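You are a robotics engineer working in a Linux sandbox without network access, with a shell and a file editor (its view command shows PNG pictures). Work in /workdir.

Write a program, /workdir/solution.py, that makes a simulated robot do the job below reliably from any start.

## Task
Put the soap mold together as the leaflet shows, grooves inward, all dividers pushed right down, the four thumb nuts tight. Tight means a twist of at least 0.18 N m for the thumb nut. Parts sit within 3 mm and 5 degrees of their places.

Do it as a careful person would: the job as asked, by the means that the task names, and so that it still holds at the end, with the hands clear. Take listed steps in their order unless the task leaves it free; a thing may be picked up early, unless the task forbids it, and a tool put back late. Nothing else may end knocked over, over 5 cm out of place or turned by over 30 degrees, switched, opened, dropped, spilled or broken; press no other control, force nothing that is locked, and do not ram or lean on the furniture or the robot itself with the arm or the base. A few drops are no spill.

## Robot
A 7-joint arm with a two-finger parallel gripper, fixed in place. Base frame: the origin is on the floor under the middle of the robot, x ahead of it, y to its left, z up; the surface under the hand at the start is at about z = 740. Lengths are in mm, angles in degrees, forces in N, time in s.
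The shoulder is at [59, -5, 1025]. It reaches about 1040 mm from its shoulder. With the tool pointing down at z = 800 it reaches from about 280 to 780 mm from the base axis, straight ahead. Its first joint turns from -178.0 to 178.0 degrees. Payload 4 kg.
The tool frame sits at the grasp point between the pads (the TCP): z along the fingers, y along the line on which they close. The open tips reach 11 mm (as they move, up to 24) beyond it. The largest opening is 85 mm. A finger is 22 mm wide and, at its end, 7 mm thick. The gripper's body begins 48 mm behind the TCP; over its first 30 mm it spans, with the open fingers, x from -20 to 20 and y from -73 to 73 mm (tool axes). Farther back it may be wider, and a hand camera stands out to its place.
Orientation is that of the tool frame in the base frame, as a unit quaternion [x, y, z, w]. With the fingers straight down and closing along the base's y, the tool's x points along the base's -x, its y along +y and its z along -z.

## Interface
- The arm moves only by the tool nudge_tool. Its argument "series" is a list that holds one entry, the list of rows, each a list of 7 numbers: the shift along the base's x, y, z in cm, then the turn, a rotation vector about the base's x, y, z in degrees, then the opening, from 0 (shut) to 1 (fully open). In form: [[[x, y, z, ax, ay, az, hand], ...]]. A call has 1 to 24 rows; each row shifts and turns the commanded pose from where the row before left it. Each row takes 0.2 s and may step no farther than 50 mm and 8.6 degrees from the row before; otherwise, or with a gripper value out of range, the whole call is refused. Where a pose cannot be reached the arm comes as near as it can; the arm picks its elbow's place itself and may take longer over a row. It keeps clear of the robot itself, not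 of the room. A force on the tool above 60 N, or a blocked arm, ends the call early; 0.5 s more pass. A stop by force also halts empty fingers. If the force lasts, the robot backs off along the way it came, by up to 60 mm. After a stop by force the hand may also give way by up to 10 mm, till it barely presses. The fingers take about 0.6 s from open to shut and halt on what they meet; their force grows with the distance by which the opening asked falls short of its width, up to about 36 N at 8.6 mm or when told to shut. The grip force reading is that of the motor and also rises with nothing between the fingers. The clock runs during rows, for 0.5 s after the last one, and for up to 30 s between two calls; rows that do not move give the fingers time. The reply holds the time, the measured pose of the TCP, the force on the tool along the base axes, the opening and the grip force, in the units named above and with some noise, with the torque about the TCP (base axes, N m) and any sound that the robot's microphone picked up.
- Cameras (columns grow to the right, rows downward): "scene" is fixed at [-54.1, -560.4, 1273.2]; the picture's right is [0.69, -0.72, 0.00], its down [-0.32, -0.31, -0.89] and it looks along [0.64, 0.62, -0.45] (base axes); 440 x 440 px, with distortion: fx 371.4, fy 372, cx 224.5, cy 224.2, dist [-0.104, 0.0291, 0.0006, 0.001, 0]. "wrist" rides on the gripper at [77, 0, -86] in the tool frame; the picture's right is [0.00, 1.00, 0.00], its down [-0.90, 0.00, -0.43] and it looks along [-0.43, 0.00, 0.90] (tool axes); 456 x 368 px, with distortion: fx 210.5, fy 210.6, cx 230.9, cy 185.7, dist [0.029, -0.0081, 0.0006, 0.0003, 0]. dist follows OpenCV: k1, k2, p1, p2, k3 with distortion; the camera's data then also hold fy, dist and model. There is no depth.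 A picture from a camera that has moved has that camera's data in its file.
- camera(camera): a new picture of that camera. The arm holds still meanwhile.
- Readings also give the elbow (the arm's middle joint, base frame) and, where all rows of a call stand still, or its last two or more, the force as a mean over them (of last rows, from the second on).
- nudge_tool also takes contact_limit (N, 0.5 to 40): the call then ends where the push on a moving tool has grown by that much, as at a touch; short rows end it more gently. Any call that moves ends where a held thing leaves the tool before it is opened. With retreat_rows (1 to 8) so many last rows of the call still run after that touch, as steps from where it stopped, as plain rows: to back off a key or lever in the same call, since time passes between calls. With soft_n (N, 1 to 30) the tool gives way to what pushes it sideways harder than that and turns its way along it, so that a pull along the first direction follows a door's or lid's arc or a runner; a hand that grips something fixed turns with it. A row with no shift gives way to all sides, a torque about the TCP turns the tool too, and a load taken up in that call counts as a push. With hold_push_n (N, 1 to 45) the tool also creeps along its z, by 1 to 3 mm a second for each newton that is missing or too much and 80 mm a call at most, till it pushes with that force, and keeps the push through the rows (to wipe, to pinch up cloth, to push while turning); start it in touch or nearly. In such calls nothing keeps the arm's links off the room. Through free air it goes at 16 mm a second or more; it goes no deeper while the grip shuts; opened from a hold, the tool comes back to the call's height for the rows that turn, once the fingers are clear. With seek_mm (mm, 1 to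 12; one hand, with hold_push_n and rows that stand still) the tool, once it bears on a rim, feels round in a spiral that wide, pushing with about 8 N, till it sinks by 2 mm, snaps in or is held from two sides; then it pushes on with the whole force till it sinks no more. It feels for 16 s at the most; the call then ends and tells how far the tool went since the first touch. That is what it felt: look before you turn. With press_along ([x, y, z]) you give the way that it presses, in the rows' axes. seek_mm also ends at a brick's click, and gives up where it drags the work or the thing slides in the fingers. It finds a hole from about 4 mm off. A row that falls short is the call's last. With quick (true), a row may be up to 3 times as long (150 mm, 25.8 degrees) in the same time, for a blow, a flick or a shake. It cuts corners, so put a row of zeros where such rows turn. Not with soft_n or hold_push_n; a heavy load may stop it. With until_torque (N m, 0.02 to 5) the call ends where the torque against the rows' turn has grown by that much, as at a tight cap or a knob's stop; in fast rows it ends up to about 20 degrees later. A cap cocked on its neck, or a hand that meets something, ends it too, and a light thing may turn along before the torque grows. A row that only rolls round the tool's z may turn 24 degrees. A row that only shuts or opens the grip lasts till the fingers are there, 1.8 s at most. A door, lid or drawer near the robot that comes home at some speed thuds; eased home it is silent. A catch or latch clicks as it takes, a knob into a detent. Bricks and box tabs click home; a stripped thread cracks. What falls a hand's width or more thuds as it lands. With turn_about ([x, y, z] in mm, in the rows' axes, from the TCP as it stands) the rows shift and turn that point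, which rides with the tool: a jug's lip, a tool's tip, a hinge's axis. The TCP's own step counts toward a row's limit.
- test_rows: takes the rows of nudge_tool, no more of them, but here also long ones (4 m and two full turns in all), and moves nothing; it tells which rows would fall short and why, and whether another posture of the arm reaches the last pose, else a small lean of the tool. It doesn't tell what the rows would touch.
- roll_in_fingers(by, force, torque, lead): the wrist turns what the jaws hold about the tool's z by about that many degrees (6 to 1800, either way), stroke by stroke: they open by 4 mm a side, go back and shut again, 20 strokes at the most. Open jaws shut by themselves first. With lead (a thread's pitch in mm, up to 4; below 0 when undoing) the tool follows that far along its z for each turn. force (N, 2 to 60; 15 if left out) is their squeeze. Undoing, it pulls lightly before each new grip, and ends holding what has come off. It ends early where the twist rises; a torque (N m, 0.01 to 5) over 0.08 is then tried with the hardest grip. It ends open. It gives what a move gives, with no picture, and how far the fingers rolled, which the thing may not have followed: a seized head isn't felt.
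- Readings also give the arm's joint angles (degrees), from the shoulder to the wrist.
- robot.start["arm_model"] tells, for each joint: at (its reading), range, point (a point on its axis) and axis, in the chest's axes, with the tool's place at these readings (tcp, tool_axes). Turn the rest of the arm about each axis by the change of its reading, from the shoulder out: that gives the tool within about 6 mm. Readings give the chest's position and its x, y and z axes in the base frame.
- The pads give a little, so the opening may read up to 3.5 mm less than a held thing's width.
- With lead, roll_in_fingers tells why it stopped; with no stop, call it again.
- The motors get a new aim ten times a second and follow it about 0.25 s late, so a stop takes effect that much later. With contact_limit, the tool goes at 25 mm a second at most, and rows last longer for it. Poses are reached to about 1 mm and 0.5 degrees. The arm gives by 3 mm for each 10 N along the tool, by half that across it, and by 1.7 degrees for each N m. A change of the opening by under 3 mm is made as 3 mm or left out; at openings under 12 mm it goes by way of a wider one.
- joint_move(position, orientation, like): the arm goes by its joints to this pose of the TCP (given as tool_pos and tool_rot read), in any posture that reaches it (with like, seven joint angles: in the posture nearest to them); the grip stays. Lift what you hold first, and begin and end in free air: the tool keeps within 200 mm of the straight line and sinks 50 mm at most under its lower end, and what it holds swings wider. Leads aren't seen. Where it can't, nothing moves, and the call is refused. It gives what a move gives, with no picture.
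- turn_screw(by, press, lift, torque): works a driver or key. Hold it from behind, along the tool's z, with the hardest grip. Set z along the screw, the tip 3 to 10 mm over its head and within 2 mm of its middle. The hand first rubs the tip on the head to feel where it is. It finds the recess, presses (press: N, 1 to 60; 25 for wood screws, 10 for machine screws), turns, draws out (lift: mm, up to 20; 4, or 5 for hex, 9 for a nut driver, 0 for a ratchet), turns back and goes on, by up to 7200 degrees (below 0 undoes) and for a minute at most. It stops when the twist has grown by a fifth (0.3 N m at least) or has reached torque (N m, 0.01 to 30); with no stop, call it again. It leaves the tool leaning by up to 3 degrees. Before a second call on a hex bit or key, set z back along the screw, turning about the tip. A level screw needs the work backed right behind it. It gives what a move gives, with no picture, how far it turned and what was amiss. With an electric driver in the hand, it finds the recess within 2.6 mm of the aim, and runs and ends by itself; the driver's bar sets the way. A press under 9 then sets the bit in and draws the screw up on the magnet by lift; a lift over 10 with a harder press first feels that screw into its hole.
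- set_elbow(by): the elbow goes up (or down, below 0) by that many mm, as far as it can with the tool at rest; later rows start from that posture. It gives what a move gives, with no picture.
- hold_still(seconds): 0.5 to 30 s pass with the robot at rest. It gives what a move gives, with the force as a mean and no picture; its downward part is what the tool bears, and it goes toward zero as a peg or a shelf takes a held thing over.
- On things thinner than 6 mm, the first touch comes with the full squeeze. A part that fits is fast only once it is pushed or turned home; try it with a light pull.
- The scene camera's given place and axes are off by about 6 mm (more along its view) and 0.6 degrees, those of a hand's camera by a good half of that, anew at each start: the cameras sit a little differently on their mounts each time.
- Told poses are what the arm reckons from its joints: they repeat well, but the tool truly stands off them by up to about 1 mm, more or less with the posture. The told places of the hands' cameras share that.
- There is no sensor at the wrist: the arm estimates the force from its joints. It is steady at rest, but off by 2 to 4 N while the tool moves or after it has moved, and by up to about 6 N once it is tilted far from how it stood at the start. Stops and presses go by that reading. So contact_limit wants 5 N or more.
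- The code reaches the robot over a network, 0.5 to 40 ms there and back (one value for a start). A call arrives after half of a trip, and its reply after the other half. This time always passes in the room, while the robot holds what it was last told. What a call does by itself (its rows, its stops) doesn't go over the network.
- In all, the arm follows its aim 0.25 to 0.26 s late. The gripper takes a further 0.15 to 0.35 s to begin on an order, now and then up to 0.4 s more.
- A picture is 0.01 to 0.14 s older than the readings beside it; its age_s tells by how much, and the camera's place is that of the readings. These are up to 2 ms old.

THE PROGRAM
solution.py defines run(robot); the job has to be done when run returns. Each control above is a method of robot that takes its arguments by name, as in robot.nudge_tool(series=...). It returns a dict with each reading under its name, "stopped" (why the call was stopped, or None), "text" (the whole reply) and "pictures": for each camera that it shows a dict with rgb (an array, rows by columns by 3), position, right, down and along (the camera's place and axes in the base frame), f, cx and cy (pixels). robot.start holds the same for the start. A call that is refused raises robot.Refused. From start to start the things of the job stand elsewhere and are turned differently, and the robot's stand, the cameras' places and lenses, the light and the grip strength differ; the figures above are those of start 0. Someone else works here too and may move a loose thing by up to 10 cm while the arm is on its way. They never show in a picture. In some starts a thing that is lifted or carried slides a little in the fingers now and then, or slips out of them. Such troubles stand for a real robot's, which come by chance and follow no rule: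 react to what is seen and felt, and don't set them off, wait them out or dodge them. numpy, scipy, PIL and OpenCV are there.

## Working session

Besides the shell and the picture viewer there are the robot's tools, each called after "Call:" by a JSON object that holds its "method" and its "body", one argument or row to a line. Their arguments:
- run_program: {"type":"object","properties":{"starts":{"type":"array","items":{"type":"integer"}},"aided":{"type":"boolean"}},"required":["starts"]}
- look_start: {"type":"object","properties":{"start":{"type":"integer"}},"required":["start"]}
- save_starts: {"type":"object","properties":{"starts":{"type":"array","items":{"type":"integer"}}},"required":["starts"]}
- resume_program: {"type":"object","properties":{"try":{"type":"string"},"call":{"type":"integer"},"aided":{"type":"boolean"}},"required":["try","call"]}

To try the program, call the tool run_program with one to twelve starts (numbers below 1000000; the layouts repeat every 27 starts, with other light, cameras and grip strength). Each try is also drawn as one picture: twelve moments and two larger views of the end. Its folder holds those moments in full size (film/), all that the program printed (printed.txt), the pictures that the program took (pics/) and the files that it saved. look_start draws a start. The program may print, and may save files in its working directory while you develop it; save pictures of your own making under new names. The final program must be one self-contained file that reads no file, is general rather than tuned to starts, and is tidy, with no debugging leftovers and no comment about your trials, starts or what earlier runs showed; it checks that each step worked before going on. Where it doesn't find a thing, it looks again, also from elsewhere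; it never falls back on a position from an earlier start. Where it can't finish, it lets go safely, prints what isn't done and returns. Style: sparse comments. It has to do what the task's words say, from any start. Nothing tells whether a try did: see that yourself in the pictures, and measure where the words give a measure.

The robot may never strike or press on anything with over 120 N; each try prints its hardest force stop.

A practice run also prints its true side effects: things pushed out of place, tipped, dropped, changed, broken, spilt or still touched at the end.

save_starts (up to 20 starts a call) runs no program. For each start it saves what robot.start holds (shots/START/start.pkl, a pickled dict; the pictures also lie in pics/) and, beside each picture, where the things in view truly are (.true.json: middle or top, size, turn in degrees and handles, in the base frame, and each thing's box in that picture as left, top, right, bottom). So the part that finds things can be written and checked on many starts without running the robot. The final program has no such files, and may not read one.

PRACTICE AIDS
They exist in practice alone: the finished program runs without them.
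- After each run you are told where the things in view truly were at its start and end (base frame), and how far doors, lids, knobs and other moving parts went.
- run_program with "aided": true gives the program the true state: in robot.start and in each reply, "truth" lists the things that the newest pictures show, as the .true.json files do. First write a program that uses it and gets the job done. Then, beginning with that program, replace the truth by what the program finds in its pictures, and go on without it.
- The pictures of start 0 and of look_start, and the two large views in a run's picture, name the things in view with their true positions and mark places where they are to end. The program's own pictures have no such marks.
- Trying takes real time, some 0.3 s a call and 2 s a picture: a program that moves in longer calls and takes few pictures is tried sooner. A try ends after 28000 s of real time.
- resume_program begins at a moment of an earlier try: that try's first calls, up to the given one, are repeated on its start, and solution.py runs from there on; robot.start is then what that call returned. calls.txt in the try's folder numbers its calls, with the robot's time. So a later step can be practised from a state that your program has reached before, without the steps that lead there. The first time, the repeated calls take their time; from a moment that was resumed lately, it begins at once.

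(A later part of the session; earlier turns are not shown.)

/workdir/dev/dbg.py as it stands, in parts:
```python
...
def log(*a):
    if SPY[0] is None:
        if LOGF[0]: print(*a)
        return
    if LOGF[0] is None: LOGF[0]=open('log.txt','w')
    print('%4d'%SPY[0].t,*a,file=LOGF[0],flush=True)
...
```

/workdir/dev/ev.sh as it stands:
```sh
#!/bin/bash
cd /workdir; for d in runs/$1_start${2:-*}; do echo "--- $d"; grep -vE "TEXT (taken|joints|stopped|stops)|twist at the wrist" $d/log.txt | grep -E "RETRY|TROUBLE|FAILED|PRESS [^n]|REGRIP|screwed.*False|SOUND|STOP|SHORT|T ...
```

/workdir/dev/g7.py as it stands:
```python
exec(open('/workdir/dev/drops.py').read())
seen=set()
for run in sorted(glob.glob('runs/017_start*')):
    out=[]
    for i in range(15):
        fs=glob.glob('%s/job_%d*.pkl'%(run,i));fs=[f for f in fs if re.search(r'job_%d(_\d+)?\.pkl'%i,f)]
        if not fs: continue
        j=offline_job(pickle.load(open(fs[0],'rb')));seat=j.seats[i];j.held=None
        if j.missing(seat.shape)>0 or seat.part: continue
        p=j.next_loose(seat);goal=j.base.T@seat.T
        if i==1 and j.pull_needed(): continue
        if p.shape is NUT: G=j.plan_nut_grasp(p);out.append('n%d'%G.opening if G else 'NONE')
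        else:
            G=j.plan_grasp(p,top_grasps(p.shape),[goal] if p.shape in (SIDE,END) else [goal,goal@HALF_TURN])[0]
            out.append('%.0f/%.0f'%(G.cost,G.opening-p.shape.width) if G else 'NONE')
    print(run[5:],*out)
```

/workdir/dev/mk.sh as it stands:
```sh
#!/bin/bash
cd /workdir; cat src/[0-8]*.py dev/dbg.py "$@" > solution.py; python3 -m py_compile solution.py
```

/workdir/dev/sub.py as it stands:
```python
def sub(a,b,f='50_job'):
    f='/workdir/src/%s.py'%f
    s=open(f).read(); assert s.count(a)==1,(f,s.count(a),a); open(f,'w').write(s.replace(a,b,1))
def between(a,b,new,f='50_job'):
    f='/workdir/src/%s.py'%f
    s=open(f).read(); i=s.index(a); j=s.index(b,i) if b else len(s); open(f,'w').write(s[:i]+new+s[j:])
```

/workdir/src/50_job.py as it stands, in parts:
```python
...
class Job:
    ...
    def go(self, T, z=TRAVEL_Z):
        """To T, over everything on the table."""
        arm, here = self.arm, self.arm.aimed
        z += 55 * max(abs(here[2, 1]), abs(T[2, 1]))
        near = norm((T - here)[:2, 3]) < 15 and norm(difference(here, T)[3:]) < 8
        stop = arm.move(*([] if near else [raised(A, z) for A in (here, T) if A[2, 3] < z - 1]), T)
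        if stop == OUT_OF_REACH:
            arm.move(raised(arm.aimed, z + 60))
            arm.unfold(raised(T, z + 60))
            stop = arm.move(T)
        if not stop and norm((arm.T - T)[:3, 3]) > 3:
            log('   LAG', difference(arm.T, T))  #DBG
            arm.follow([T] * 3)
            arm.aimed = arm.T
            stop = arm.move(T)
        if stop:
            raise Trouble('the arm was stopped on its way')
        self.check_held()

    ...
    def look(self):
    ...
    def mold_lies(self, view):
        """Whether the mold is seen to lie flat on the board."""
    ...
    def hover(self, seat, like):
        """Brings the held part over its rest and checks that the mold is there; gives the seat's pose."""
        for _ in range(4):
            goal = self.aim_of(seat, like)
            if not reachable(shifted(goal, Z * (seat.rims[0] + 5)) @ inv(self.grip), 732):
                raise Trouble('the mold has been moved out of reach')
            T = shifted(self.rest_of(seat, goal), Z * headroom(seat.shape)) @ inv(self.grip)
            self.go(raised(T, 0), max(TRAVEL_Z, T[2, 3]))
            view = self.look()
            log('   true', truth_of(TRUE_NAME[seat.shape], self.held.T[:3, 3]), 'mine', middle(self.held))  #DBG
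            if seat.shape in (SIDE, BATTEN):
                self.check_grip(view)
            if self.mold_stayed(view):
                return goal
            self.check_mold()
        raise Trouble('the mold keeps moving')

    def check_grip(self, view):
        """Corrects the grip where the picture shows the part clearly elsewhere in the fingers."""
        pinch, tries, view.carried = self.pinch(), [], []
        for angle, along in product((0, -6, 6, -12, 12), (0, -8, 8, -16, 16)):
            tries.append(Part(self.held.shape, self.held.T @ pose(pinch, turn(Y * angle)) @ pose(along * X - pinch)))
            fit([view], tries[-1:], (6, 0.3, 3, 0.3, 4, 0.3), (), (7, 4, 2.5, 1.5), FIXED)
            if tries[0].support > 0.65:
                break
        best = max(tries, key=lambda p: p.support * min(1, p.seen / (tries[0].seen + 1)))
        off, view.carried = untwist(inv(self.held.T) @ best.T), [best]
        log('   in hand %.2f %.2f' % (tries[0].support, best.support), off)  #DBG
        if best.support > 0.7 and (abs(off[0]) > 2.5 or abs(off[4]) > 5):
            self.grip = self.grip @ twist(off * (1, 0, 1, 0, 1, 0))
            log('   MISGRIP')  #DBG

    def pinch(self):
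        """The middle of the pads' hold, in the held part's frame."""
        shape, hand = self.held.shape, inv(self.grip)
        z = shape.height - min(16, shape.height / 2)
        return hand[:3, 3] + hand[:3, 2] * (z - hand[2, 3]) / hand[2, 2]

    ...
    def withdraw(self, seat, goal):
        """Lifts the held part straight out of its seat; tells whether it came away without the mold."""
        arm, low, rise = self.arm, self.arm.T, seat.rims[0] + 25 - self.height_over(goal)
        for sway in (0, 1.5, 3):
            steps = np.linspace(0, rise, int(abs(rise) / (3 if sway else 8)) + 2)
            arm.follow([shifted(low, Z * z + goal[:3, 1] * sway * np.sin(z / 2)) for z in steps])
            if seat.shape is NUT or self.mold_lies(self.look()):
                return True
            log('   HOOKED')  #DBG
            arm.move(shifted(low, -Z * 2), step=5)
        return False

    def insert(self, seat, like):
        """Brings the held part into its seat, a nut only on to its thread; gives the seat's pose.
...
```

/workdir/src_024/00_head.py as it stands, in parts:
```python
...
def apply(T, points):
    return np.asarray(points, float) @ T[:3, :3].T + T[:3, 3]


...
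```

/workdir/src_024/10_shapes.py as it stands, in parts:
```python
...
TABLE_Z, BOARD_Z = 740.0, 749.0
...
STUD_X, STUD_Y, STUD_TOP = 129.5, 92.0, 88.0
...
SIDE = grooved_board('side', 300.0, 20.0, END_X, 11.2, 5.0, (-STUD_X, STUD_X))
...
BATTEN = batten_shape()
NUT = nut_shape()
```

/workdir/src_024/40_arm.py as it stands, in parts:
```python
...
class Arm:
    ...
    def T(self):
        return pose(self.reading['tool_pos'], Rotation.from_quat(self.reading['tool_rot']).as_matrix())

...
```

```bash
cd /workdir; cat > /tmp/ed.py <<'EOF'
import sys; sys.path.insert(0,'dev')
from sub import sub,between
sub('''        z += 55 * max(abs(here[2, 1]), abs(T[2, 1]))
''','''        z += 55 * max(abs(here[2, 1]), abs(T[2, 1]))
        if self.held:
            hang = max(A[2, 3] - apply(A @ self.grip, self.held.shape.points)[:, 2].min() for A in (here, T))
            z = max(z, BOARD_Z + STUD_TOP + 20 + hang)
''')
sub('''            if seat.shape is NUT or self.mold_lies(self.look()):
                return True
''','''            if seat.shape is NUT or self.mold_lies(self.look_with_part()):
                return True
''')
sub('''            view = self.look()
            log('   true',''','''            view = self.look_with_part()
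            log('   true',''')
sub('''            if seat.shape in (SIDE, BATTEN):
                self.check_grip(view)
''','')
sub('''    def check_grip(self, view):
        """Corrects the grip where the picture shows the part clearly elsewhere in the fingers."""
        pinch, tries, view.carried = self.pinch(), [], []
''','''    def look_with_part(self):
        """Takes a picture, and corrects the grip if it shows a side or batten clearly elsewhere in the fingers."""
        view = self.look()
        if self.held.shape not in (SIDE, BATTEN):
            return view
        pinch, tries, view.carried = self.pinch(), [], []
''')
sub('''            log('   MISGRIP')  #DBG
''','''            log('   MISGRIP')  #DBG
        return view
''')
EOF
python3 /tmp/ed.py; sed -i 's/|LAG"/|MISGRIP|HOOKED"/' dev/ev.sh; python3 dev/g7.py 2>&1 | tail -3 | cut -c1-200; dev/mk.sh; rm -rf src_031; cp -r src src_031
```

```text
017_start21 8/9 0/16 10/16 0/16 0/9 0/16 0/16 0/16 19/16 NONE n42
017_start4 0/16 0/16 0/16 0/16 0/16 0/16 0/16 0/16 0/16 54/9 0/16
017_start7 0/16 10/16 20/16 0/9 0/16 0/16 0/16 0/16 NONE 0/16 n42 n42
```

Call:
{"method": "run_program", "body": {
  "starts": [35,36,37,38,39,40,41,42,43,44,45,46]
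}}

```text
start 35: the program ran to its end; ended at 2054 s after 1030 calls; force stops 0; side effects: none; picture: runs/031_start35/film.png
truly, at the start (base frame, mm): mold base middle [650.0, 96.0, 793.0], turned -90.0 degrees; grooved side middle [602.0, 300.0, 771.0], turned -4.0 degrees; mold end middle [615.0, 406.0, 771.0], turned 180.0 degrees; long divider middle [615.0, -104.0, 771.0], turned 0.0 degrees; clamp batten middle [615.0, 546.0, 752.0], turned 101.0 degrees; grooved side middle [615.0, 351.0, 771.0], turned 0.0 degrees; mold end middle [615.0, 451.0, 771.0], turned 0.0 degrees; long divider middle [615.0, -142.0, 771.0], turned 0.0 degrees; clamp batten middle [644.0, -398.0, 751.0], turned 139.0 degrees; cross divider middle [615.0, -180.0, 771.0], turned 0.0 degrees; cross divider middle [615.0, -218.0, 771.0], turned 0.0 degrees; cross divider middle [615.0, -256.0, 771.0], turned 0.0 degrees; thumb nut middle [517.0, 249.0, 756.0], turned 30.0 degrees; thumb nut middle [513.0, 186.0, 756.0], turned -118.0 degrees; thumb nut middle [458.0, 47.0, 756.0], turned -157.0 degrees; thumb nut middle [490.0, -9.0, 756.0], turned -90.0 degrees
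truly, at the end (base frame, mm): mold base middle [629.0, 101.0, 793.0], turned -90.0 degrees; grooved side middle [536.0, 101.0, 789.0], turned -90.0 degrees; mold end middle [629.0, 215.0, 789.0], turned 180.0 degrees; long divider middle [656.0, 100.0, 789.0], turned 90.0 degrees; clamp batten middle [630.0, 231.0, 817.0], turned 89.0 degrees; grooved side middle [722.0, 100.0, 789.0], turned 90.0 degrees; mold end middle [628.0, -14.0, 789.0], turned 0.0 degrees; long divider middle [600.0, 101.0, 789.0], turned 90.0 degrees; clamp batten middle [628.0, -29.0, 817.0], turned 89.0 degrees; cross divider middle [628.0, 101.0, 789.0], turned 0.0 degrees; cross divider middle [628.0, 157.0, 789.0], turned 0.0 degrees; cross divider middle [628.0, 44.0, 789.0], turned 0.0 degrees; thumb nut middle [539.0, 230.0, 829.0], turned 19.0 degrees; thumb nut middle [722.0, 229.0, 829.0], turned -125.0 degrees; thumb nut middle [536.0, -28.0, 829.0], turned 169.0 degrees; thumb nut middle [720.0, -29.0, 829.0], turned -123.0 degrees
The mold is assembled and its four nuts are tight.

start 36: the program ran to its end; ended at 1805 s after 870 calls; force stops 0; side effects: none; picture: runs/031_start36/film.png
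truly, at the start (base frame, mm): mold base middle [550.0, 96.0, 793.0], turned -90.0 degrees; grooved side middle [515.0, 296.0, 771.0], turned 180.0 degrees; mold end middle [515.0, 406.0, 771.0], turned 180.0 degrees; long divider middle [515.0, -104.0, 771.0], turned 0.0 degrees; clamp batten middle [566.0, 513.0, 754.0], turned 77.0 degrees; grooved side middle [515.0, 351.0, 771.0], turned 0.0 degrees; mold end middle [515.0, 451.0, 771.0], turned 0.0 degrees; long divider middle [515.0, -142.0, 771.0], turned 0.0 degrees; clamp batten middle [517.0, -390.0, 750.0], turned -124.0 degrees; cross divider middle [515.0, -180.0, 771.0], turned 0.0 degrees; cross divider middle [515.0, -218.0, 771.0], turned 0.0 degrees; cross divider middle [515.0, -256.0, 771.0], turned 0.0 degrees; thumb nut middle [347.0, 203.0, 756.0], turned 66.0 degrees; thumb nut middle [335.0, 110.0, 750.0], turned 125.0 degrees; thumb nut middle [333.0, 55.0, 750.0], turned 56.0 degrees; thumb nut middle [407.0, 9.0, 756.0], turned -135.0 degrees
truly, at the end (base frame, mm): mold base middle [553.0, 96.0, 793.0], turned -90.0 degrees; grooved side middle [461.0, 96.0, 789.0], turned -91.0 degrees; mold end middle [555.0, 211.0, 789.0], turned 180.0 degrees; long divider middle [583.0, 96.0, 789.0], turned 90.0 degrees; clamp batten middle [554.0, 226.0, 817.0], turned 90.0 degrees; grooved side middle [646.0, 95.0, 789.0], turned 90.0 degrees; mold end middle [554.0, -20.0, 789.0], turned 0.0 degrees; long divider middle [527.0, 96.0, 789.0], turned 90.0 degrees; clamp batten middle [553.0, -32.0, 817.0], turned -90.0 degrees; cross divider middle [554.0, 96.0, 789.0], turned 0.0 degrees; cross divider middle [555.0, 153.0, 789.0], turned 0.0 degrees; cross divider middle [554.0, 41.0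, 789.0], turned 0.0 degrees; thumb nut middle [462.0, 226.0, 829.0], turned 40.0 degrees; thumb nut middle [646.0, 224.0, 829.0], turned 89.0 degrees; thumb nut middle [460.0, -32.0, 829.0], turned 134.0 degrees; thumb nut middle [644.0, -34.0, 829.0], turned 169.0 degrees
truly, parts that move: stock room door lever turns from 0 (shut) to 40 (open) degrees: -0 at the start, -0 to -0 on the way, -0 at the end
The mold is assembled and its four nuts are tight.

start 37: the program ran to its end; ended at 1862 s after 876 calls; force stops 0; side effects: none; picture: runs/031_start37/film.png
truly, at the start (base frame, mm): mold base middle [704.0, 110.0, 793.0], turned -92.0 degrees; grooved side middle [675.0, 311.0, 771.0], turned 178.0 degrees; mold end middle [679.0, 421.0, 771.0], turned 178.0 degrees; long divider middle [663.0, -89.0, 771.0], turned -2.0 degrees; clamp batten middle [676.0, 572.0, 752.0], turned -51.0 degrees; grooved side middle [677.0, 366.0, 771.0], turned -2.0 degrees; mold end middle [680.0, 466.0, 771.0], turned -2.0 degrees; long divider middle [662.0, -127.0, 771.0], turned -2.0 degrees; clamp batten middle [666.0, -379.0, 751.0], turned -135.0 degrees; cross divider middle [661.0, -165.0, 771.0], turned -2.0 degrees; cross divider middle [660.0, -203.0, 771.0], turned -2.0 degrees; cross divider middle [659.0, -241.0, 771.0], turned -2.0 degrees; thumb nut middle [486.0, 224.0, 753.0], turned 92.0 degrees; thumb nut middle [530.0, 136.0, 756.0], turned -54.0 degrees; thumb nut middle [518.0, 61.0, 756.0], turned -98.0 degrees; thumb nut middle [541.0, 10.0, 756.0], turned -92.0 degrees
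truly, at the end (base frame, mm): mold base middle [622.0, 114.0, 793.0], turned -92.0 degrees; grooved side middle [529.0, 117.0, 789.0], turned -92.0 degrees; mold end middle [624.0, 230.0, 789.0], turned 178.0 degrees; long divider middle [648.0, 114.0, 789.0], turned 88.0 degrees; clamp batten middle [625.0, 244.0, 817.0], turned -92.0 degrees; grooved side middle [714.0, 112.0, 789.0], turned 88.0 degrees; mold end middle [617.0, 0.0, 789.0], turned -2.0 degrees; long divider middle [592.0, 116.0, 789.0], turned 88.0 degrees; clamp batten middle [618.0, -16.0, 817.0], turned -92.0 degrees; cross divider middle [621.0, 115.0, 789.0], turned -2.0 degrees; cross divider middle [622.0, 171.0, 789.0], turned -2.0 degrees; cross divider middle [619.0, 59.0, 789.0], turned -2.0 degrees; thumb nut middle [533.0, 246.0, 829.0], turned 65.0 degrees; thumb nut middle [717.0, 241.0, 829.0], turned -77.0 degrees; thumb nut middle [710.0, -17.0, 829.0], turned -146.0 degrees; thumb nut middle [526.0, -12.0, 829.0], turned -127.0 degrees
The mold is assembled and its four nuts are tight.

start 38: the program ran to its end; ended at 1853 s after 887 calls; force stops 0; side effects: none; picture: runs/031_start38/film.png
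truly, at the start (base frame, mm): mold base middle [711.0, 102.0, 793.0], turned -89.0 degrees; grooved side middle [672.0, 302.0, 771.0], turned -179.0 degrees; mold end middle [671.0, 412.0, 771.0], turned -179.0 degrees; long divider middle [679.0, -98.0, 771.0], turned 1.0 degrees; clamp batten middle [633.0, 517.0, 754.0], turned -91.0 degrees; grooved side middle [671.0, 357.0, 771.0], turned 1.0 degrees; mold end middle [670.0, 457.0, 771.0], turned 1.0 degrees; long divider middle [680.0, -136.0, 771.0], turned 1.0 degrees; clamp batten middle [654.0, -394.0, 751.0], turned -27.0 degrees; cross divider middle [680.0, -174.0, 771.0], turned 1.0 degrees; cross divider middle [681.0, -212.0, 771.0], turned 1.0 degrees; cross divider middle [682.0, -250.0, 771.0], turned 1.0 degrees; thumb nut middle [518.0, 197.0, 756.0], turned 110.0 degrees; thumb nut middle [550.0, 135.0, 756.0], turned -89.0 degrees; thumb nut middle [482.0, 97.0, 747.0], turned 157.0 degrees; thumb nut middle [537.0, 52.0, 756.0], turned -96.0 degrees
truly, at the end (base frame, mm): mold base middle [632.0, 100.0, 793.0], turned -90.0 degrees; grooved side middle [539.0, 101.0, 789.0], turned -90.0 degrees; mold end middle [632.0, 214.0, 789.0], turned 179.0 degrees; long divider middle [659.0, 100.0, 789.0], turned 90.0 degrees; clamp batten middle [632.0, 230.0, 817.0], turned -90.0 degrees; grooved side middle [725.0, 99.0, 789.0], turned 90.0 degrees; mold end middle [631.0, -15.0, 789.0], turned -1.0 degrees; long divider middle [603.0, 100.0, 789.0], turned 90.0 degrees; clamp batten middle [632.0, -30.0, 817.0], turned 90.0 degrees; cross divider middle [631.0, 99.0, 789.0], turned 0.0 degrees; cross divider middle [632.0, 156.0, 789.0], turned 0.0 degrees; cross divider middle [631.0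, 44.0, 789.0], turned 0.0 degrees; thumb nut middle [724.0, 229.0, 829.0], turned 80.0 degrees; thumb nut middle [540.0, 229.0, 829.0], turned -27.0 degrees; thumb nut middle [540.0, -29.0, 829.0], turned 104.0 degrees; thumb nut middle [724.0, -29.0, 829.0], turned -145.0 degrees
The mold is assembled and its four nuts are tight.

start 39: the program ran to its end; ended at 1960 s after 931 calls; force stops 0; side effects: none; picture: runs/031_start39/film.png
truly, at the start (base frame, mm): mold base middle [558.0, 189.0, 793.0], turned -90.0 degrees; grooved side middle [522.0, 389.0, 771.0], turned -180.0 degrees; mold end middle [522.0, 499.0, 771.0], turned -180.0 degrees; long divider middle [523.0, -11.0, 771.0], turned 0.0 degrees; clamp batten middle [437.0, 640.0, 751.0], turned -93.0 degrees; grooved side middle [522.0, 444.0, 771.0], turned 0.0 degrees; mold end middle [522.0, 544.0, 771.0], turned 0.0 degrees; long divider middle [523.0, -49.0, 771.0], turned 0.0 degrees; clamp batten middle [579.0, -233.0, 754.0], turned 89.0 degrees; cross divider middle [524.0, -87.0, 771.0], turned 0.0 degrees; cross divider middle [524.0, -125.0, 771.0], turned 0.0 degrees; cross divider middle [524.0, -163.0, 771.0], turned 0.0 degrees; thumb nut middle [365.0, 265.0, 756.0], turned -29.0 degrees; thumb nut middle [331.0, 208.0, 747.0], turned -156.0 degrees; thumb nut middle [386.0, 143.0, 756.0], turned 99.0 degrees; thumb nut middle [332.0, 136.0, 747.0], turned -7.0 degrees
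truly, at the end (base frame, mm): mold base middle [556.0, 190.0, 793.0], turned -90.0 degrees; grooved side middle [464.0, 189.0, 789.0], turned -90.0 degrees; mold end middle [554.0, 305.0, 789.0], turned -179.0 degrees; long divider middle [584.0, 191.0, 789.0], turned 91.0 degrees; clamp batten middle [556.0, 320.0, 817.0], turned -90.0 degrees; grooved side middle [649.0, 192.0, 789.0], turned 90.0 degrees; mold end middle [557.0, 76.0, 789.0], turned 1.0 degrees; long divider middle [528.0, 190.0, 789.0], turned 91.0 degrees; clamp batten middle [557.0, 60.0, 817.0], turned 90.0 degrees; cross divider middle [556.0, 191.0, 789.0], turned 1.0 degrees; cross divider middle [555.0, 247.0, 789.0], turned 1.0 degrees; cross divider middle [556.0, 135.0, 789.0], turned 1.0 degrees; thumb nut middle [464.0, 319.0, 829.0], turned -41.0 degrees; thumb nut middle [648.0, 320.0, 829.0], turned 178.0 degrees; thumb nut middle [649.0, 62.0, 829.0], turned 54.0 degrees; thumb nut middle [465.0, 61.0, 829.0], turned -54.0 degrees
The mold is assembled and its four nuts are tight.

start 40: the program ran to its end; ended at 1836 s after 890 calls; force stops 0; side effects: none; picture: runs/031_start40/film.png
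truly, at the start (base frame, mm): mold base middle [622.0, 56.0, 793.0], turned 90.0 degrees; grooved side middle [565.0, 246.0, 771.0], turned 180.0 degrees; mold end middle [565.0, 356.0, 771.0], turned 180.0 degrees; long divider middle [565.0, -154.0, 771.0], turned 0.0 degrees; clamp batten middle [565.0, 458.0, 754.0], turned -90.0 degrees; grooved side middle [565.0, 301.0, 771.0], turned 0.0 degrees; mold end middle [565.0, 401.0, 771.0], turned 0.0 degrees; long divider middle [565.0, -192.0, 771.0], turned 0.0 degrees; clamp batten middle [480.0, -402.0, 753.0], turned 54.0 degrees; cross divider middle [565.0, -230.0, 771.0], turned 0.0 degrees; cross divider middle [565.0, -268.0, 771.0], turned 0.0 degrees; cross divider middle [565.0, -306.0, 771.0], turned 0.0 degrees; thumb nut middle [388.0, 176.0, 752.0], turned 97.0 degrees; thumb nut middle [396.0, 88.0, 756.0], turned 74.0 degrees; thumb nut middle [473.0, 1.0, 756.0], turned 89.0 degrees; thumb nut middle [385.0, -36.0, 749.0], turned -15.0 degrees
truly, at the end (base frame, mm): mold base middle [606.0, 53.0, 793.0], turned 90.0 degrees; grooved side middle [513.0, 52.0, 789.0], turned -90.0 degrees; mold end middle [605.0, 167.0, 789.0], turned 180.0 degrees; long divider middle [633.0, 51.0, 789.0], turned 90.0 degrees; clamp batten middle [606.0, 181.0, 817.0], turned -90.0 degrees; grooved side middle [699.0, 51.0, 789.0], turned 90.0 degrees; mold end middle [605.0, -64.0, 789.0], turned 0.0 degrees; long divider middle [577.0, 51.0, 789.0], turned 90.0 degrees; clamp batten middle [606.0, -76.0, 817.0], turned 90.0 degrees; cross divider middle [605.0, 51.0, 789.0], turned 0.0 degrees; cross divider middle [605.0, 107.0, 789.0], turned 0.0 degrees; cross divider middle [605.0, -5.0, 789.0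], turned 0.0 degrees; thumb nut middle [514.0, 182.0, 829.0], turned 118.0 degrees; thumb nut middle [698.0, 181.0, 829.0], turned 37.0 degrees; thumb nut middle [697.0, -77.0, 829.0], turned 35.0 degrees; thumb nut middle [513.0, -76.0, 829.0], turned -77.0 degrees
The mold is assembled and its four nuts are tight.

start 41: the program ran to its end; ended at 1834 s after 884 calls; force stops 0; side effects: none; picture: runs/031_start41/film.png
truly, at the start (base frame, mm): mold base middle [600.0, 46.0, 793.0], turned -90.0 degrees; grooved side middle [537.0, 512.0, 762.0], turned 3.0 degrees; mold end middle [565.0, 356.0, 771.0], turned -180.0 degrees; long divider middle [565.0, -154.0, 771.0], turned 0.0 degrees; clamp batten middle [565.0, 458.0, 754.0], turned -90.0 degrees; grooved side middle [565.0, 301.0, 771.0], turned 0.0 degrees; mold end middle [565.0, 401.0, 771.0], turned 0.0 degrees; long divider middle [565.0, -192.0, 771.0], turned 0.0 degrees; clamp batten middle [628.0, -446.0, 745.0], turned -101.0 degrees; cross divider middle [565.0, -230.0, 771.0], turned 0.0 degrees; cross divider middle [565.0, -268.0, 771.0], turned 0.0 degrees; cross divider middle [565.0, -306.0, 771.0], turned 0.0 degrees; thumb nut middle [462.0, 248.0, 756.0], turned -157.0 degrees; thumb nut middle [380.0, 116.0, 753.0], turned -80.0 degrees; thumb nut middle [412.0, 35.0, 756.0], turned -82.0 degrees; thumb nut middle [421.0, -49.0, 756.0], turned -160.0 degrees
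truly, at the end (base frame, mm): mold base middle [603.0, 48.0, 793.0], turned -91.0 degrees; grooved side middle [696.0, 49.0, 789.0], turned 89.0 degrees; mold end middle [603.0, 163.0, 789.0], turned 180.0 degrees; long divider middle [630.0, 49.0, 789.0], turned 89.0 degrees; clamp batten middle [603.0, 178.0, 817.0], turned -91.0 degrees; grooved side middle [510.0, 49.0, 789.0], turned -91.0 degrees; mold end middle [600.0, -66.0, 789.0], turned 0.0 degrees; long divider middle [573.0, 49.0, 789.0], turned 89.0 degrees; clamp batten middle [601.0, -82.0, 817.0], turned -91.0 degrees; cross divider middle [602.0, 49.0, 789.0], turned 0.0 degrees; cross divider middle [603.0, 105.0, 789.0], turned 0.0 degrees; cross divider middle [601.0, -7.0, 789.0], turned 0.0 degrees; thumb nut middle [512.0, 178.0, 829.0], turned -169.0 degrees; thumb nut middle [696.0, 177.0, 829.0], turned 0.0 degrees; thumb nut middle [509.0, -80.0, 829.0], turned -125.0 degrees; thumb nut middle [693.0, -81.0, 829.0], turned 158.0 degrees
The mold is assembled and its four nuts are tight.

start 42: the program ran to its end; ended at 1813 s after 850 calls; force stops 0; side effects: none; picture: runs/031_start42/film.png
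truly, at the start (base frame, mm): mold base middle [658.0, 50.0, 793.0], turned -90.0 degrees; grooved side middle [590.0, 252.0, 771.0], turned 7.0 degrees; mold end middle [625.0, 360.0, 771.0], turned 180.0 degrees; long divider middle [621.0, -150.0, 771.0], turned 0.0 degrees; clamp batten middle [592.0, 523.0, 750.0], turned 72.0 degrees; grooved side middle [624.0, 305.0, 771.0], turned 0.0 degrees; mold end middle [625.0, 405.0, 771.0], turned 0.0 degrees; long divider middle [621.0, -188.0, 771.0], turned 0.0 degrees; clamp batten middle [526.0, -358.0, 754.0], turned 99.0 degrees; cross divider middle [621.0, -226.0, 771.0], turned 0.0 degrees; cross divider middle [621.0, -264.0, 771.0], turned 0.0 degrees; cross divider middle [620.0, -302.0, 771.0], turned 0.0 degrees; thumb nut middle [431.0, 135.0, 747.0], turned 150.0 degrees; thumb nut middle [475.0, 80.0, 756.0], turned -168.0 degrees; thumb nut middle [523.0, 21.0, 756.0], turned 169.0 degrees; thumb nut middle [487.0, -41.0, 756.0], turned -31.0 degrees
truly, at the end (base frame, mm): mold base middle [646.0, 52.0, 793.0], turned -91.0 degrees; grooved side middle [553.0, 54.0, 789.0], turned -91.0 degrees; mold end middle [648.0, 168.0, 789.0], turned 179.0 degrees; long divider middle [674.0, 52.0, 789.0], turned 89.0 degrees; clamp batten middle [647.0, 182.0, 817.0], turned 89.0 degrees; grooved side middle [739.0, 52.0, 789.0], turned 89.0 degrees; mold end middle [645.0, -62.0, 789.0], turned -1.0 degrees; long divider middle [618.0, 53.0, 789.0], turned 89.0 degrees; clamp batten middle [646.0, -78.0, 817.0], turned 89.0 degrees; cross divider middle [646.0, 52.0, 789.0], turned -1.0 degrees; cross divider middle [647.0, 108.0, 789.0], turned -1.0 degrees; cross divider middle [646.0, -3.0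, 789.0], turned -1.0 degrees; thumb nut middle [553.0, -76.0, 829.0], turned 104.0 degrees; thumb nut middle [556.0, 182.0, 829.0], turned 174.0 degrees; thumb nut middle [740.0, 180.0, 829.0], turned 136.0 degrees; thumb nut middle [737.0, -78.0, 829.0], turned -1.0 degrees
The mold is assembled and its four nuts are tight.

start 43: the program ran to its end; ended at 2011 s after 982 calls; force stops 0; side effects: none; picture: runs/031_start43/film.png
truly, at the start (base frame, mm): mold base middle [700.0, 96.0, 793.0], turned -90.0 degrees; grooved side middle [665.0, 296.0, 771.0], turned 180.0 degrees; mold end middle [665.0, 406.0, 771.0], turned 180.0 degrees; long divider middle [665.0, -104.0, 771.0], turned 0.0 degrees; grooved side middle [665.0, 351.0, 771.0], turned 0.0 degrees; mold end middle [665.0, 451.0, 771.0], turned 0.0 degrees; long divider middle [665.0, -142.0, 771.0], turned 0.0 degrees; clamp batten middle [721.0, -381.0, 752.0], turned -14.0 degrees; cross divider middle [665.0, -180.0, 771.0], turned 0.0 degrees; cross divider middle [665.0, -218.0, 771.0], turned 0.0 degrees; cross divider middle [665.0, -256.0, 771.0], turned 0.0 degrees; thumb nut middle [570.0, 250.0, 756.0], turned -170.0 degrees; thumb nut middle [567.0, 167.0, 756.0], turned -168.0 degrees; thumb nut middle [553.0, 49.0, 756.0], turned -8.0 degrees; thumb nut middle [485.0, -24.0, 750.0], turned -123.0 degrees
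truly, at the end (base frame, mm): mold base middle [635.0, 94.0, 793.0], turned -91.0 degrees; grooved side middle [542.0, 94.0, 789.0], turned -91.0 degrees; mold end middle [637.0, 209.0, 789.0], turned 180.0 degrees; long divider middle [663.0, 93.0, 789.0], turned 89.0 degrees; clamp batten middle [636.0, 224.0, 817.0], turned 89.0 degrees; grooved side middle [727.0, 94.0, 789.0], turned 89.0 degrees; mold end middle [635.0, -21.0, 789.0], turned 0.0 degrees; long divider middle [607.0, 94.0, 789.0], turned 89.0 degrees; clamp batten middle [632.0, -34.0, 817.0], turned 89.0 degrees; cross divider middle [636.0, 94.0, 789.0], turned -1.0 degrees; cross divider middle [636.0, 150.0, 789.0], turned -1.0 degrees; cross divider middle [635.0, 38.0, 789.0], turned -1.0 degrees; thumb nut middle [728.0, 222.0, 829.0], turned 166.0 degrees; thumb nut middle [544.0, 224.0, 829.0], turned -139.0 degrees; thumb nut middle [541.0, -34.0, 829.0], turned -71.0 degrees; thumb nut middle [725.0, -36.0, 829.0], turned 131.0 degrees
truly, parts that move: stock room door turns from 0 (shut) to 100 (open) degrees: 92 at the start, 92 to 92 on the way, 92 at the end
The mold is assembled and its four nuts are tight.

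start 44: the program ran to its end; ended at 1826 s after 833 calls; force stops 0; side effects: none; picture: runs/031_start44/film.png
truly, at the start (base frame, mm): mold base middle [600.0, 146.0, 793.0], turned -90.0 degrees; grooved side middle [565.0, 346.0, 771.0], turned 180.0 degrees; mold end middle [565.0, 456.0, 771.0], turned 180.0 degrees; long divider middle [565.0, -54.0, 771.0], turned 0.0 degrees; clamp batten middle [498.0, 622.0, 745.0], turned -98.0 degrees; grooved side middle [565.0, 401.0, 771.0], turned 0.0 degrees; mold end middle [565.0, 501.0, 771.0], turned 0.0 degrees; long divider middle [565.0, -92.0, 771.0], turned 0.0 degrees; clamp batten middle [593.0, -329.0, 752.0], turned 147.0 degrees; cross divider middle [565.0, -130.0, 771.0], turned 0.0 degrees; cross divider middle [565.0, -168.0, 771.0], turned 0.0 degrees; cross divider middle [565.0, -206.0, 771.0], turned 0.0 degrees; thumb nut middle [418.0, 290.0, 756.0], turned -133.0 degrees; thumb nut middle [385.0, 184.0, 750.0], turned -116.0 degrees; thumb nut middle [414.0, 117.0, 756.0], turned -159.0 degrees; thumb nut middle [458.0, 47.0, 756.0], turned 35.0 degrees
truly, at the end (base frame, mm): mold base middle [599.0, 148.0, 793.0], turned -90.0 degrees; grooved side middle [506.0, 148.0, 789.0], turned -90.0 degrees; mold end middle [598.0, 262.0, 789.0], turned 180.0 degrees; long divider middle [626.0, 148.0, 789.0], turned 90.0 degrees; clamp batten middle [598.0, 278.0, 817.0], turned -90.0 degrees; grooved side middle [692.0, 147.0, 789.0], turned 90.0 degrees; mold end middle [599.0, 32.0, 789.0], turned 0.0 degrees; long divider middle [570.0, 148.0, 789.0], turned 90.0 degrees; clamp batten middle [600.0, 20.0, 817.0], turned 90.0 degrees; cross divider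 middle [598.0, 148.0, 789.0], turned 0.0 degrees; cross divider middle [598.0, 204.0, 789.0], turned 0.0 degrees; cross divider middle [598.0, 92.0, 789.0], turned 0.0 degrees; thumb nut middle [507.0, 277.0, 829.0], turned -147.0 degrees; thumb nut middle [691.0, 277.0, 829.0], turned -136.0 degrees; thumb nut middle [507.0, 19.0, 829.0], turned 154.0 degrees; thumb nut middle [691.0, 19.0, 829.0], turned -12.0 degrees
The mold is assembled and its four nuts are tight.

start 45: the program ran to its end; ended at 1747 s after 822 calls; force stops 0; side effects: none; picture: runs/031_start45/film.png
truly, at the start (base frame, mm): mold base middle [618.0, 122.0, 793.0], turned 89.0 degrees; grooved side middle [565.0, 346.0, 771.0], turned -180.0 degrees; mold end middle [565.0, 456.0, 771.0], turned -180.0 degrees; long divider middle [565.0, -54.0, 771.0], turned 0.0 degrees; grooved side middle [565.0, 401.0, 771.0], turned 0.0 degrees; mold end middle [565.0, 501.0, 771.0], turned 0.0 degrees; long divider middle [565.0, -92.0, 771.0], turned 0.0 degrees; clamp batten middle [568.0, -327.0, 751.0], turned -53.0 degrees; cross divider middle [565.0, -130.0, 771.0], turned 0.0 degrees; cross divider middle [565.0, -168.0, 771.0], turned 0.0 degrees; cross divider middle [565.0, -206.0, 771.0], turned 0.0 degrees; thumb nut middle [385.0, 203.0, 750.0], turned -152.0 degrees; thumb nut middle [409.0, 154.0, 756.0], turned -176.0 degrees; thumb nut middle [424.0, 87.0, 756.0], turned -143.0 degrees; thumb nut middle [432.0, 30.0, 756.0], turned 110.0 degrees; mold board middle [565.0, 146.0, 751.0], turned -90.0 degrees
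truly, at the end (base frame, mm): mold base middle [602.0, 122.0, 793.0], turned 88.0 degrees; grooved side middle [509.0, 124.0, 789.0], turned -92.0 degrees; mold end middle [603.0, 237.0, 789.0], turned 178.0 degrees; long divider middle [628.0, 122.0, 789.0], turned 88.0 degrees; clamp batten middle [605.0, 252.0, 817.0], turned 88.0 degrees; grooved side middle [694.0, 119.0, 789.0], turned 88.0 degrees; mold end middle [597.0, 6.0, 789.0], turned -2.0 degrees; long divider middle [572.0, 123.0, 789.0], turned 88.0 degrees; clamp batten middle [597.0, -6.0, 817.0], turned -91.0 degrees; cross divider middle [600.0, 122.0, 789.0], turned -2.0 degrees; cross divider middle [601.0, 178.0, 789.0], turned -2.0 degrees; cross divider middle [598.0, 67.0, 789.0], turned -2.0 degrees; thumb nut middle [513.0, 254.0, 829.0], turned -161.0 degrees; thumb nut middle [697.0, 249.0, 829.0], turned 171.0 degrees; thumb nut middle [506.0, -4.0, 829.0], turned -177.0 degrees; thumb nut middle [690.0, -9.0, 829.0], turned 78.0 degrees
truly, parts that move: stock room door lever turns from 0 (shut) to 40 (open) degrees: -0 at the start, -0 to -0 on the way, -0 at the end
The mold is assembled and its four nuts are tight.

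start 46: the program ran to its end; ended at 1851 s after 878 calls; force stops 0; side effects: none; picture: runs/031_start46/film.png
truly, at the start (base frame, mm): mold base middle [600.0, 96.0, 793.0], turned -90.0 degrees; grooved side middle [565.0, 296.0, 771.0], turned 180.0 degrees; mold end middle [565.0, 406.0, 771.0], turned 180.0 degrees; long divider middle [565.0, -104.0, 771.0], turned 0.0 degrees; clamp batten middle [592.0, 530.0, 754.0], turned -87.0 degrees; grooved side middle [565.0, 351.0, 771.0], turned 0.0 degrees; mold end middle [565.0, 451.0, 771.0], turned 0.0 degrees; long divider middle [565.0, -142.0, 771.0], turned 0.0 degrees; clamp batten middle [555.0, -402.0, 750.0], turned 131.0 degrees; cross divider middle [565.0, -180.0, 771.0], turned 0.0 degrees; cross divider middle [565.0, -218.0, 771.0], turned 0.0 degrees; cross divider middle [565.0, -256.0, 771.0], turned 0.0 degrees; thumb nut middle [385.0, 277.0, 749.0], turned -158.0 degrees; thumb nut middle [386.0, 126.0, 752.0], turned -42.0 degrees; thumb nut middle [466.0, 109.0, 756.0], turned 165.0 degrees; thumb nut middle [419.0, -18.0, 756.0], turned 81.0 degrees
truly, at the end (base frame, mm): mold base middle [596.0, 95.0, 793.0], turned -90.0 degrees; grooved side middle [504.0, 94.0, 789.0], turned -90.0 degrees; mold end middle [595.0, 209.0, 789.0], turned -180.0 degrees; long divider middle [623.0, 95.0, 789.0], turned 90.0 degrees; clamp batten middle [596.0, 225.0, 817.0], turned -90.0 degrees; grooved side middle [689.0, 95.0, 789.0], turned 90.0 degrees; mold end middle [595.0, -21.0, 789.0], turned 0.0 degrees; long divider middle [567.0, 94.0, 789.0], turned 90.0 degrees; clamp batten middle [597.0, -34.0, 817.0], turned 90.0 degrees; cross divider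 middle [595.0, 95.0, 789.0], turned 1.0 degrees; cross divider middle [595.0, 151.0, 789.0], turned 1.0 degrees; cross divider middle [595.0, 39.0, 789.0], turned 0.0 degrees; thumb nut middle [688.0, 224.0, 829.0], turned -176.0 degrees; thumb nut middle [505.0, -34.0, 829.0], turned -23.0 degrees; thumb nut middle [504.0, 224.0, 829.0], turned 147.0 degrees; thumb nut middle [689.0, -34.0, 829.0], turned 30.0 degrees
The mold is assembled and its four nuts are tight.
```

```bash
cd /workdir; N=30 W=105 dev/ev.sh 031 | grep -vE "READY|left the tool|slipped out" | sed 's/runs.031_//' | head -70; grep -h "base base.*mount" runs/031_*/log.txt | sed -E 's/.*sup ([0-9.]+).*/\1/' | paste -s
```

```text
--- start35
 160 RETRY the fingers did not get hold of the nut 
 375 RETRY the end has its grooves outward 
 403 REGRIP 9.9
 446 FAILED None mine [633.61 -4.27 879.19]
 463 REGRIP 9.9
 567 FAILED None mine [725.57 94.66 879.01]
 669 FAILED None mine [540.45 101.07 878.83]
--- start36
--- start37
--- start38
--- start39
 407 TEXT heard: thud
 421 DROPPED [554.9 128.8 914.3] cross divider [539.4 24.9 765.2] yaw 174.48 rp [-89.3 -0.1] sup 0.83/427
 485 TEXT the wrist leant on something, up to 50 N
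 485 TEXT hardest press of base, trunk or arm so far: 46 N
 485 TEXT hardest press of base, trunk or arm so far: 46 N
 487 TEXT the wrist leant on something, up to 6 N
 487 TEXT hardest press of base, trunk or arm so far: 46 N
 487 RETRY the fingers did not get hold of the cross divider 
 488 TEXT hardest press of base, trunk or arm so far: 46 N
 490 TEXT hardest press of base, trunk or arm so far: 46 N
 495 TEXT hardest press of base, trunk or arm so far: 46 N
 497 TEXT hardest press of base, trunk or arm so far: 46 N
 500 TEXT hardest press of base, trunk or arm so far: 46 N
 501 TEXT hardest press of base, trunk or arm so far: 46 N
 508 TEXT the wrist leant on something, up to 5 N
 508 TEXT hardest press of base, trunk or arm so far: 46 N
 509 TEXT hardest press of base, trunk or arm so far: 46 N
 510 TEXT the wrist leant on something, up to 63 N
 510 TEXT hardest press of base, trunk or arm so far: 63 N
 511 TEXT the wrist leant on something, up to 13 N
 511 TEXT hardest press of base, trunk or arm so far: 63 N
 512 TEXT the wrist leant on something, up to 50 N
 512 TEXT hardest press of base, trunk or arm so far: 63 N
 512 RETRY the fingers did not get hold of the cross divider 
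 513 TEXT the wrist leant on something, up to 5 N
--- start40
 697 PRESS batten [0.37 0.27]
1443 RETRY the nut lies where the fingers cannot get at it 
--- start41
 114 FAILED None mine [508.67 35.03 903.66]
 121 SHAKE 0.0
 268 FAILED None mine [600.03 149.9 878.31]
 677 RETRY the fingers did not get hold of the batten 
--- start42
--- start43
 611 DROPPED [ 665.3 -255.4 830. ] cross divider [ 665.9 -256.1 750.6] yaw -0.44 rp [-0.1 0. ] sup 0.71/3
 701 DROPPED [667.8 513.8 822.5] batten [699.3 527.9 748.7] yaw 23.23 rp [-0.5 -0.6] sup 0.84/567
--- start44
--- start45
--- start46
 473 DROPPED [ 563.3 -218.2 829.5] cross divider [ 566.6 -218.3 750.6] yaw 0.06 rp [-0.3 -0.2] sup 0.82/3
0.62	0.65	0.66	0.61	0.61	0.63	0.70	0.67	0.60	0.67	0.69	0.74
```

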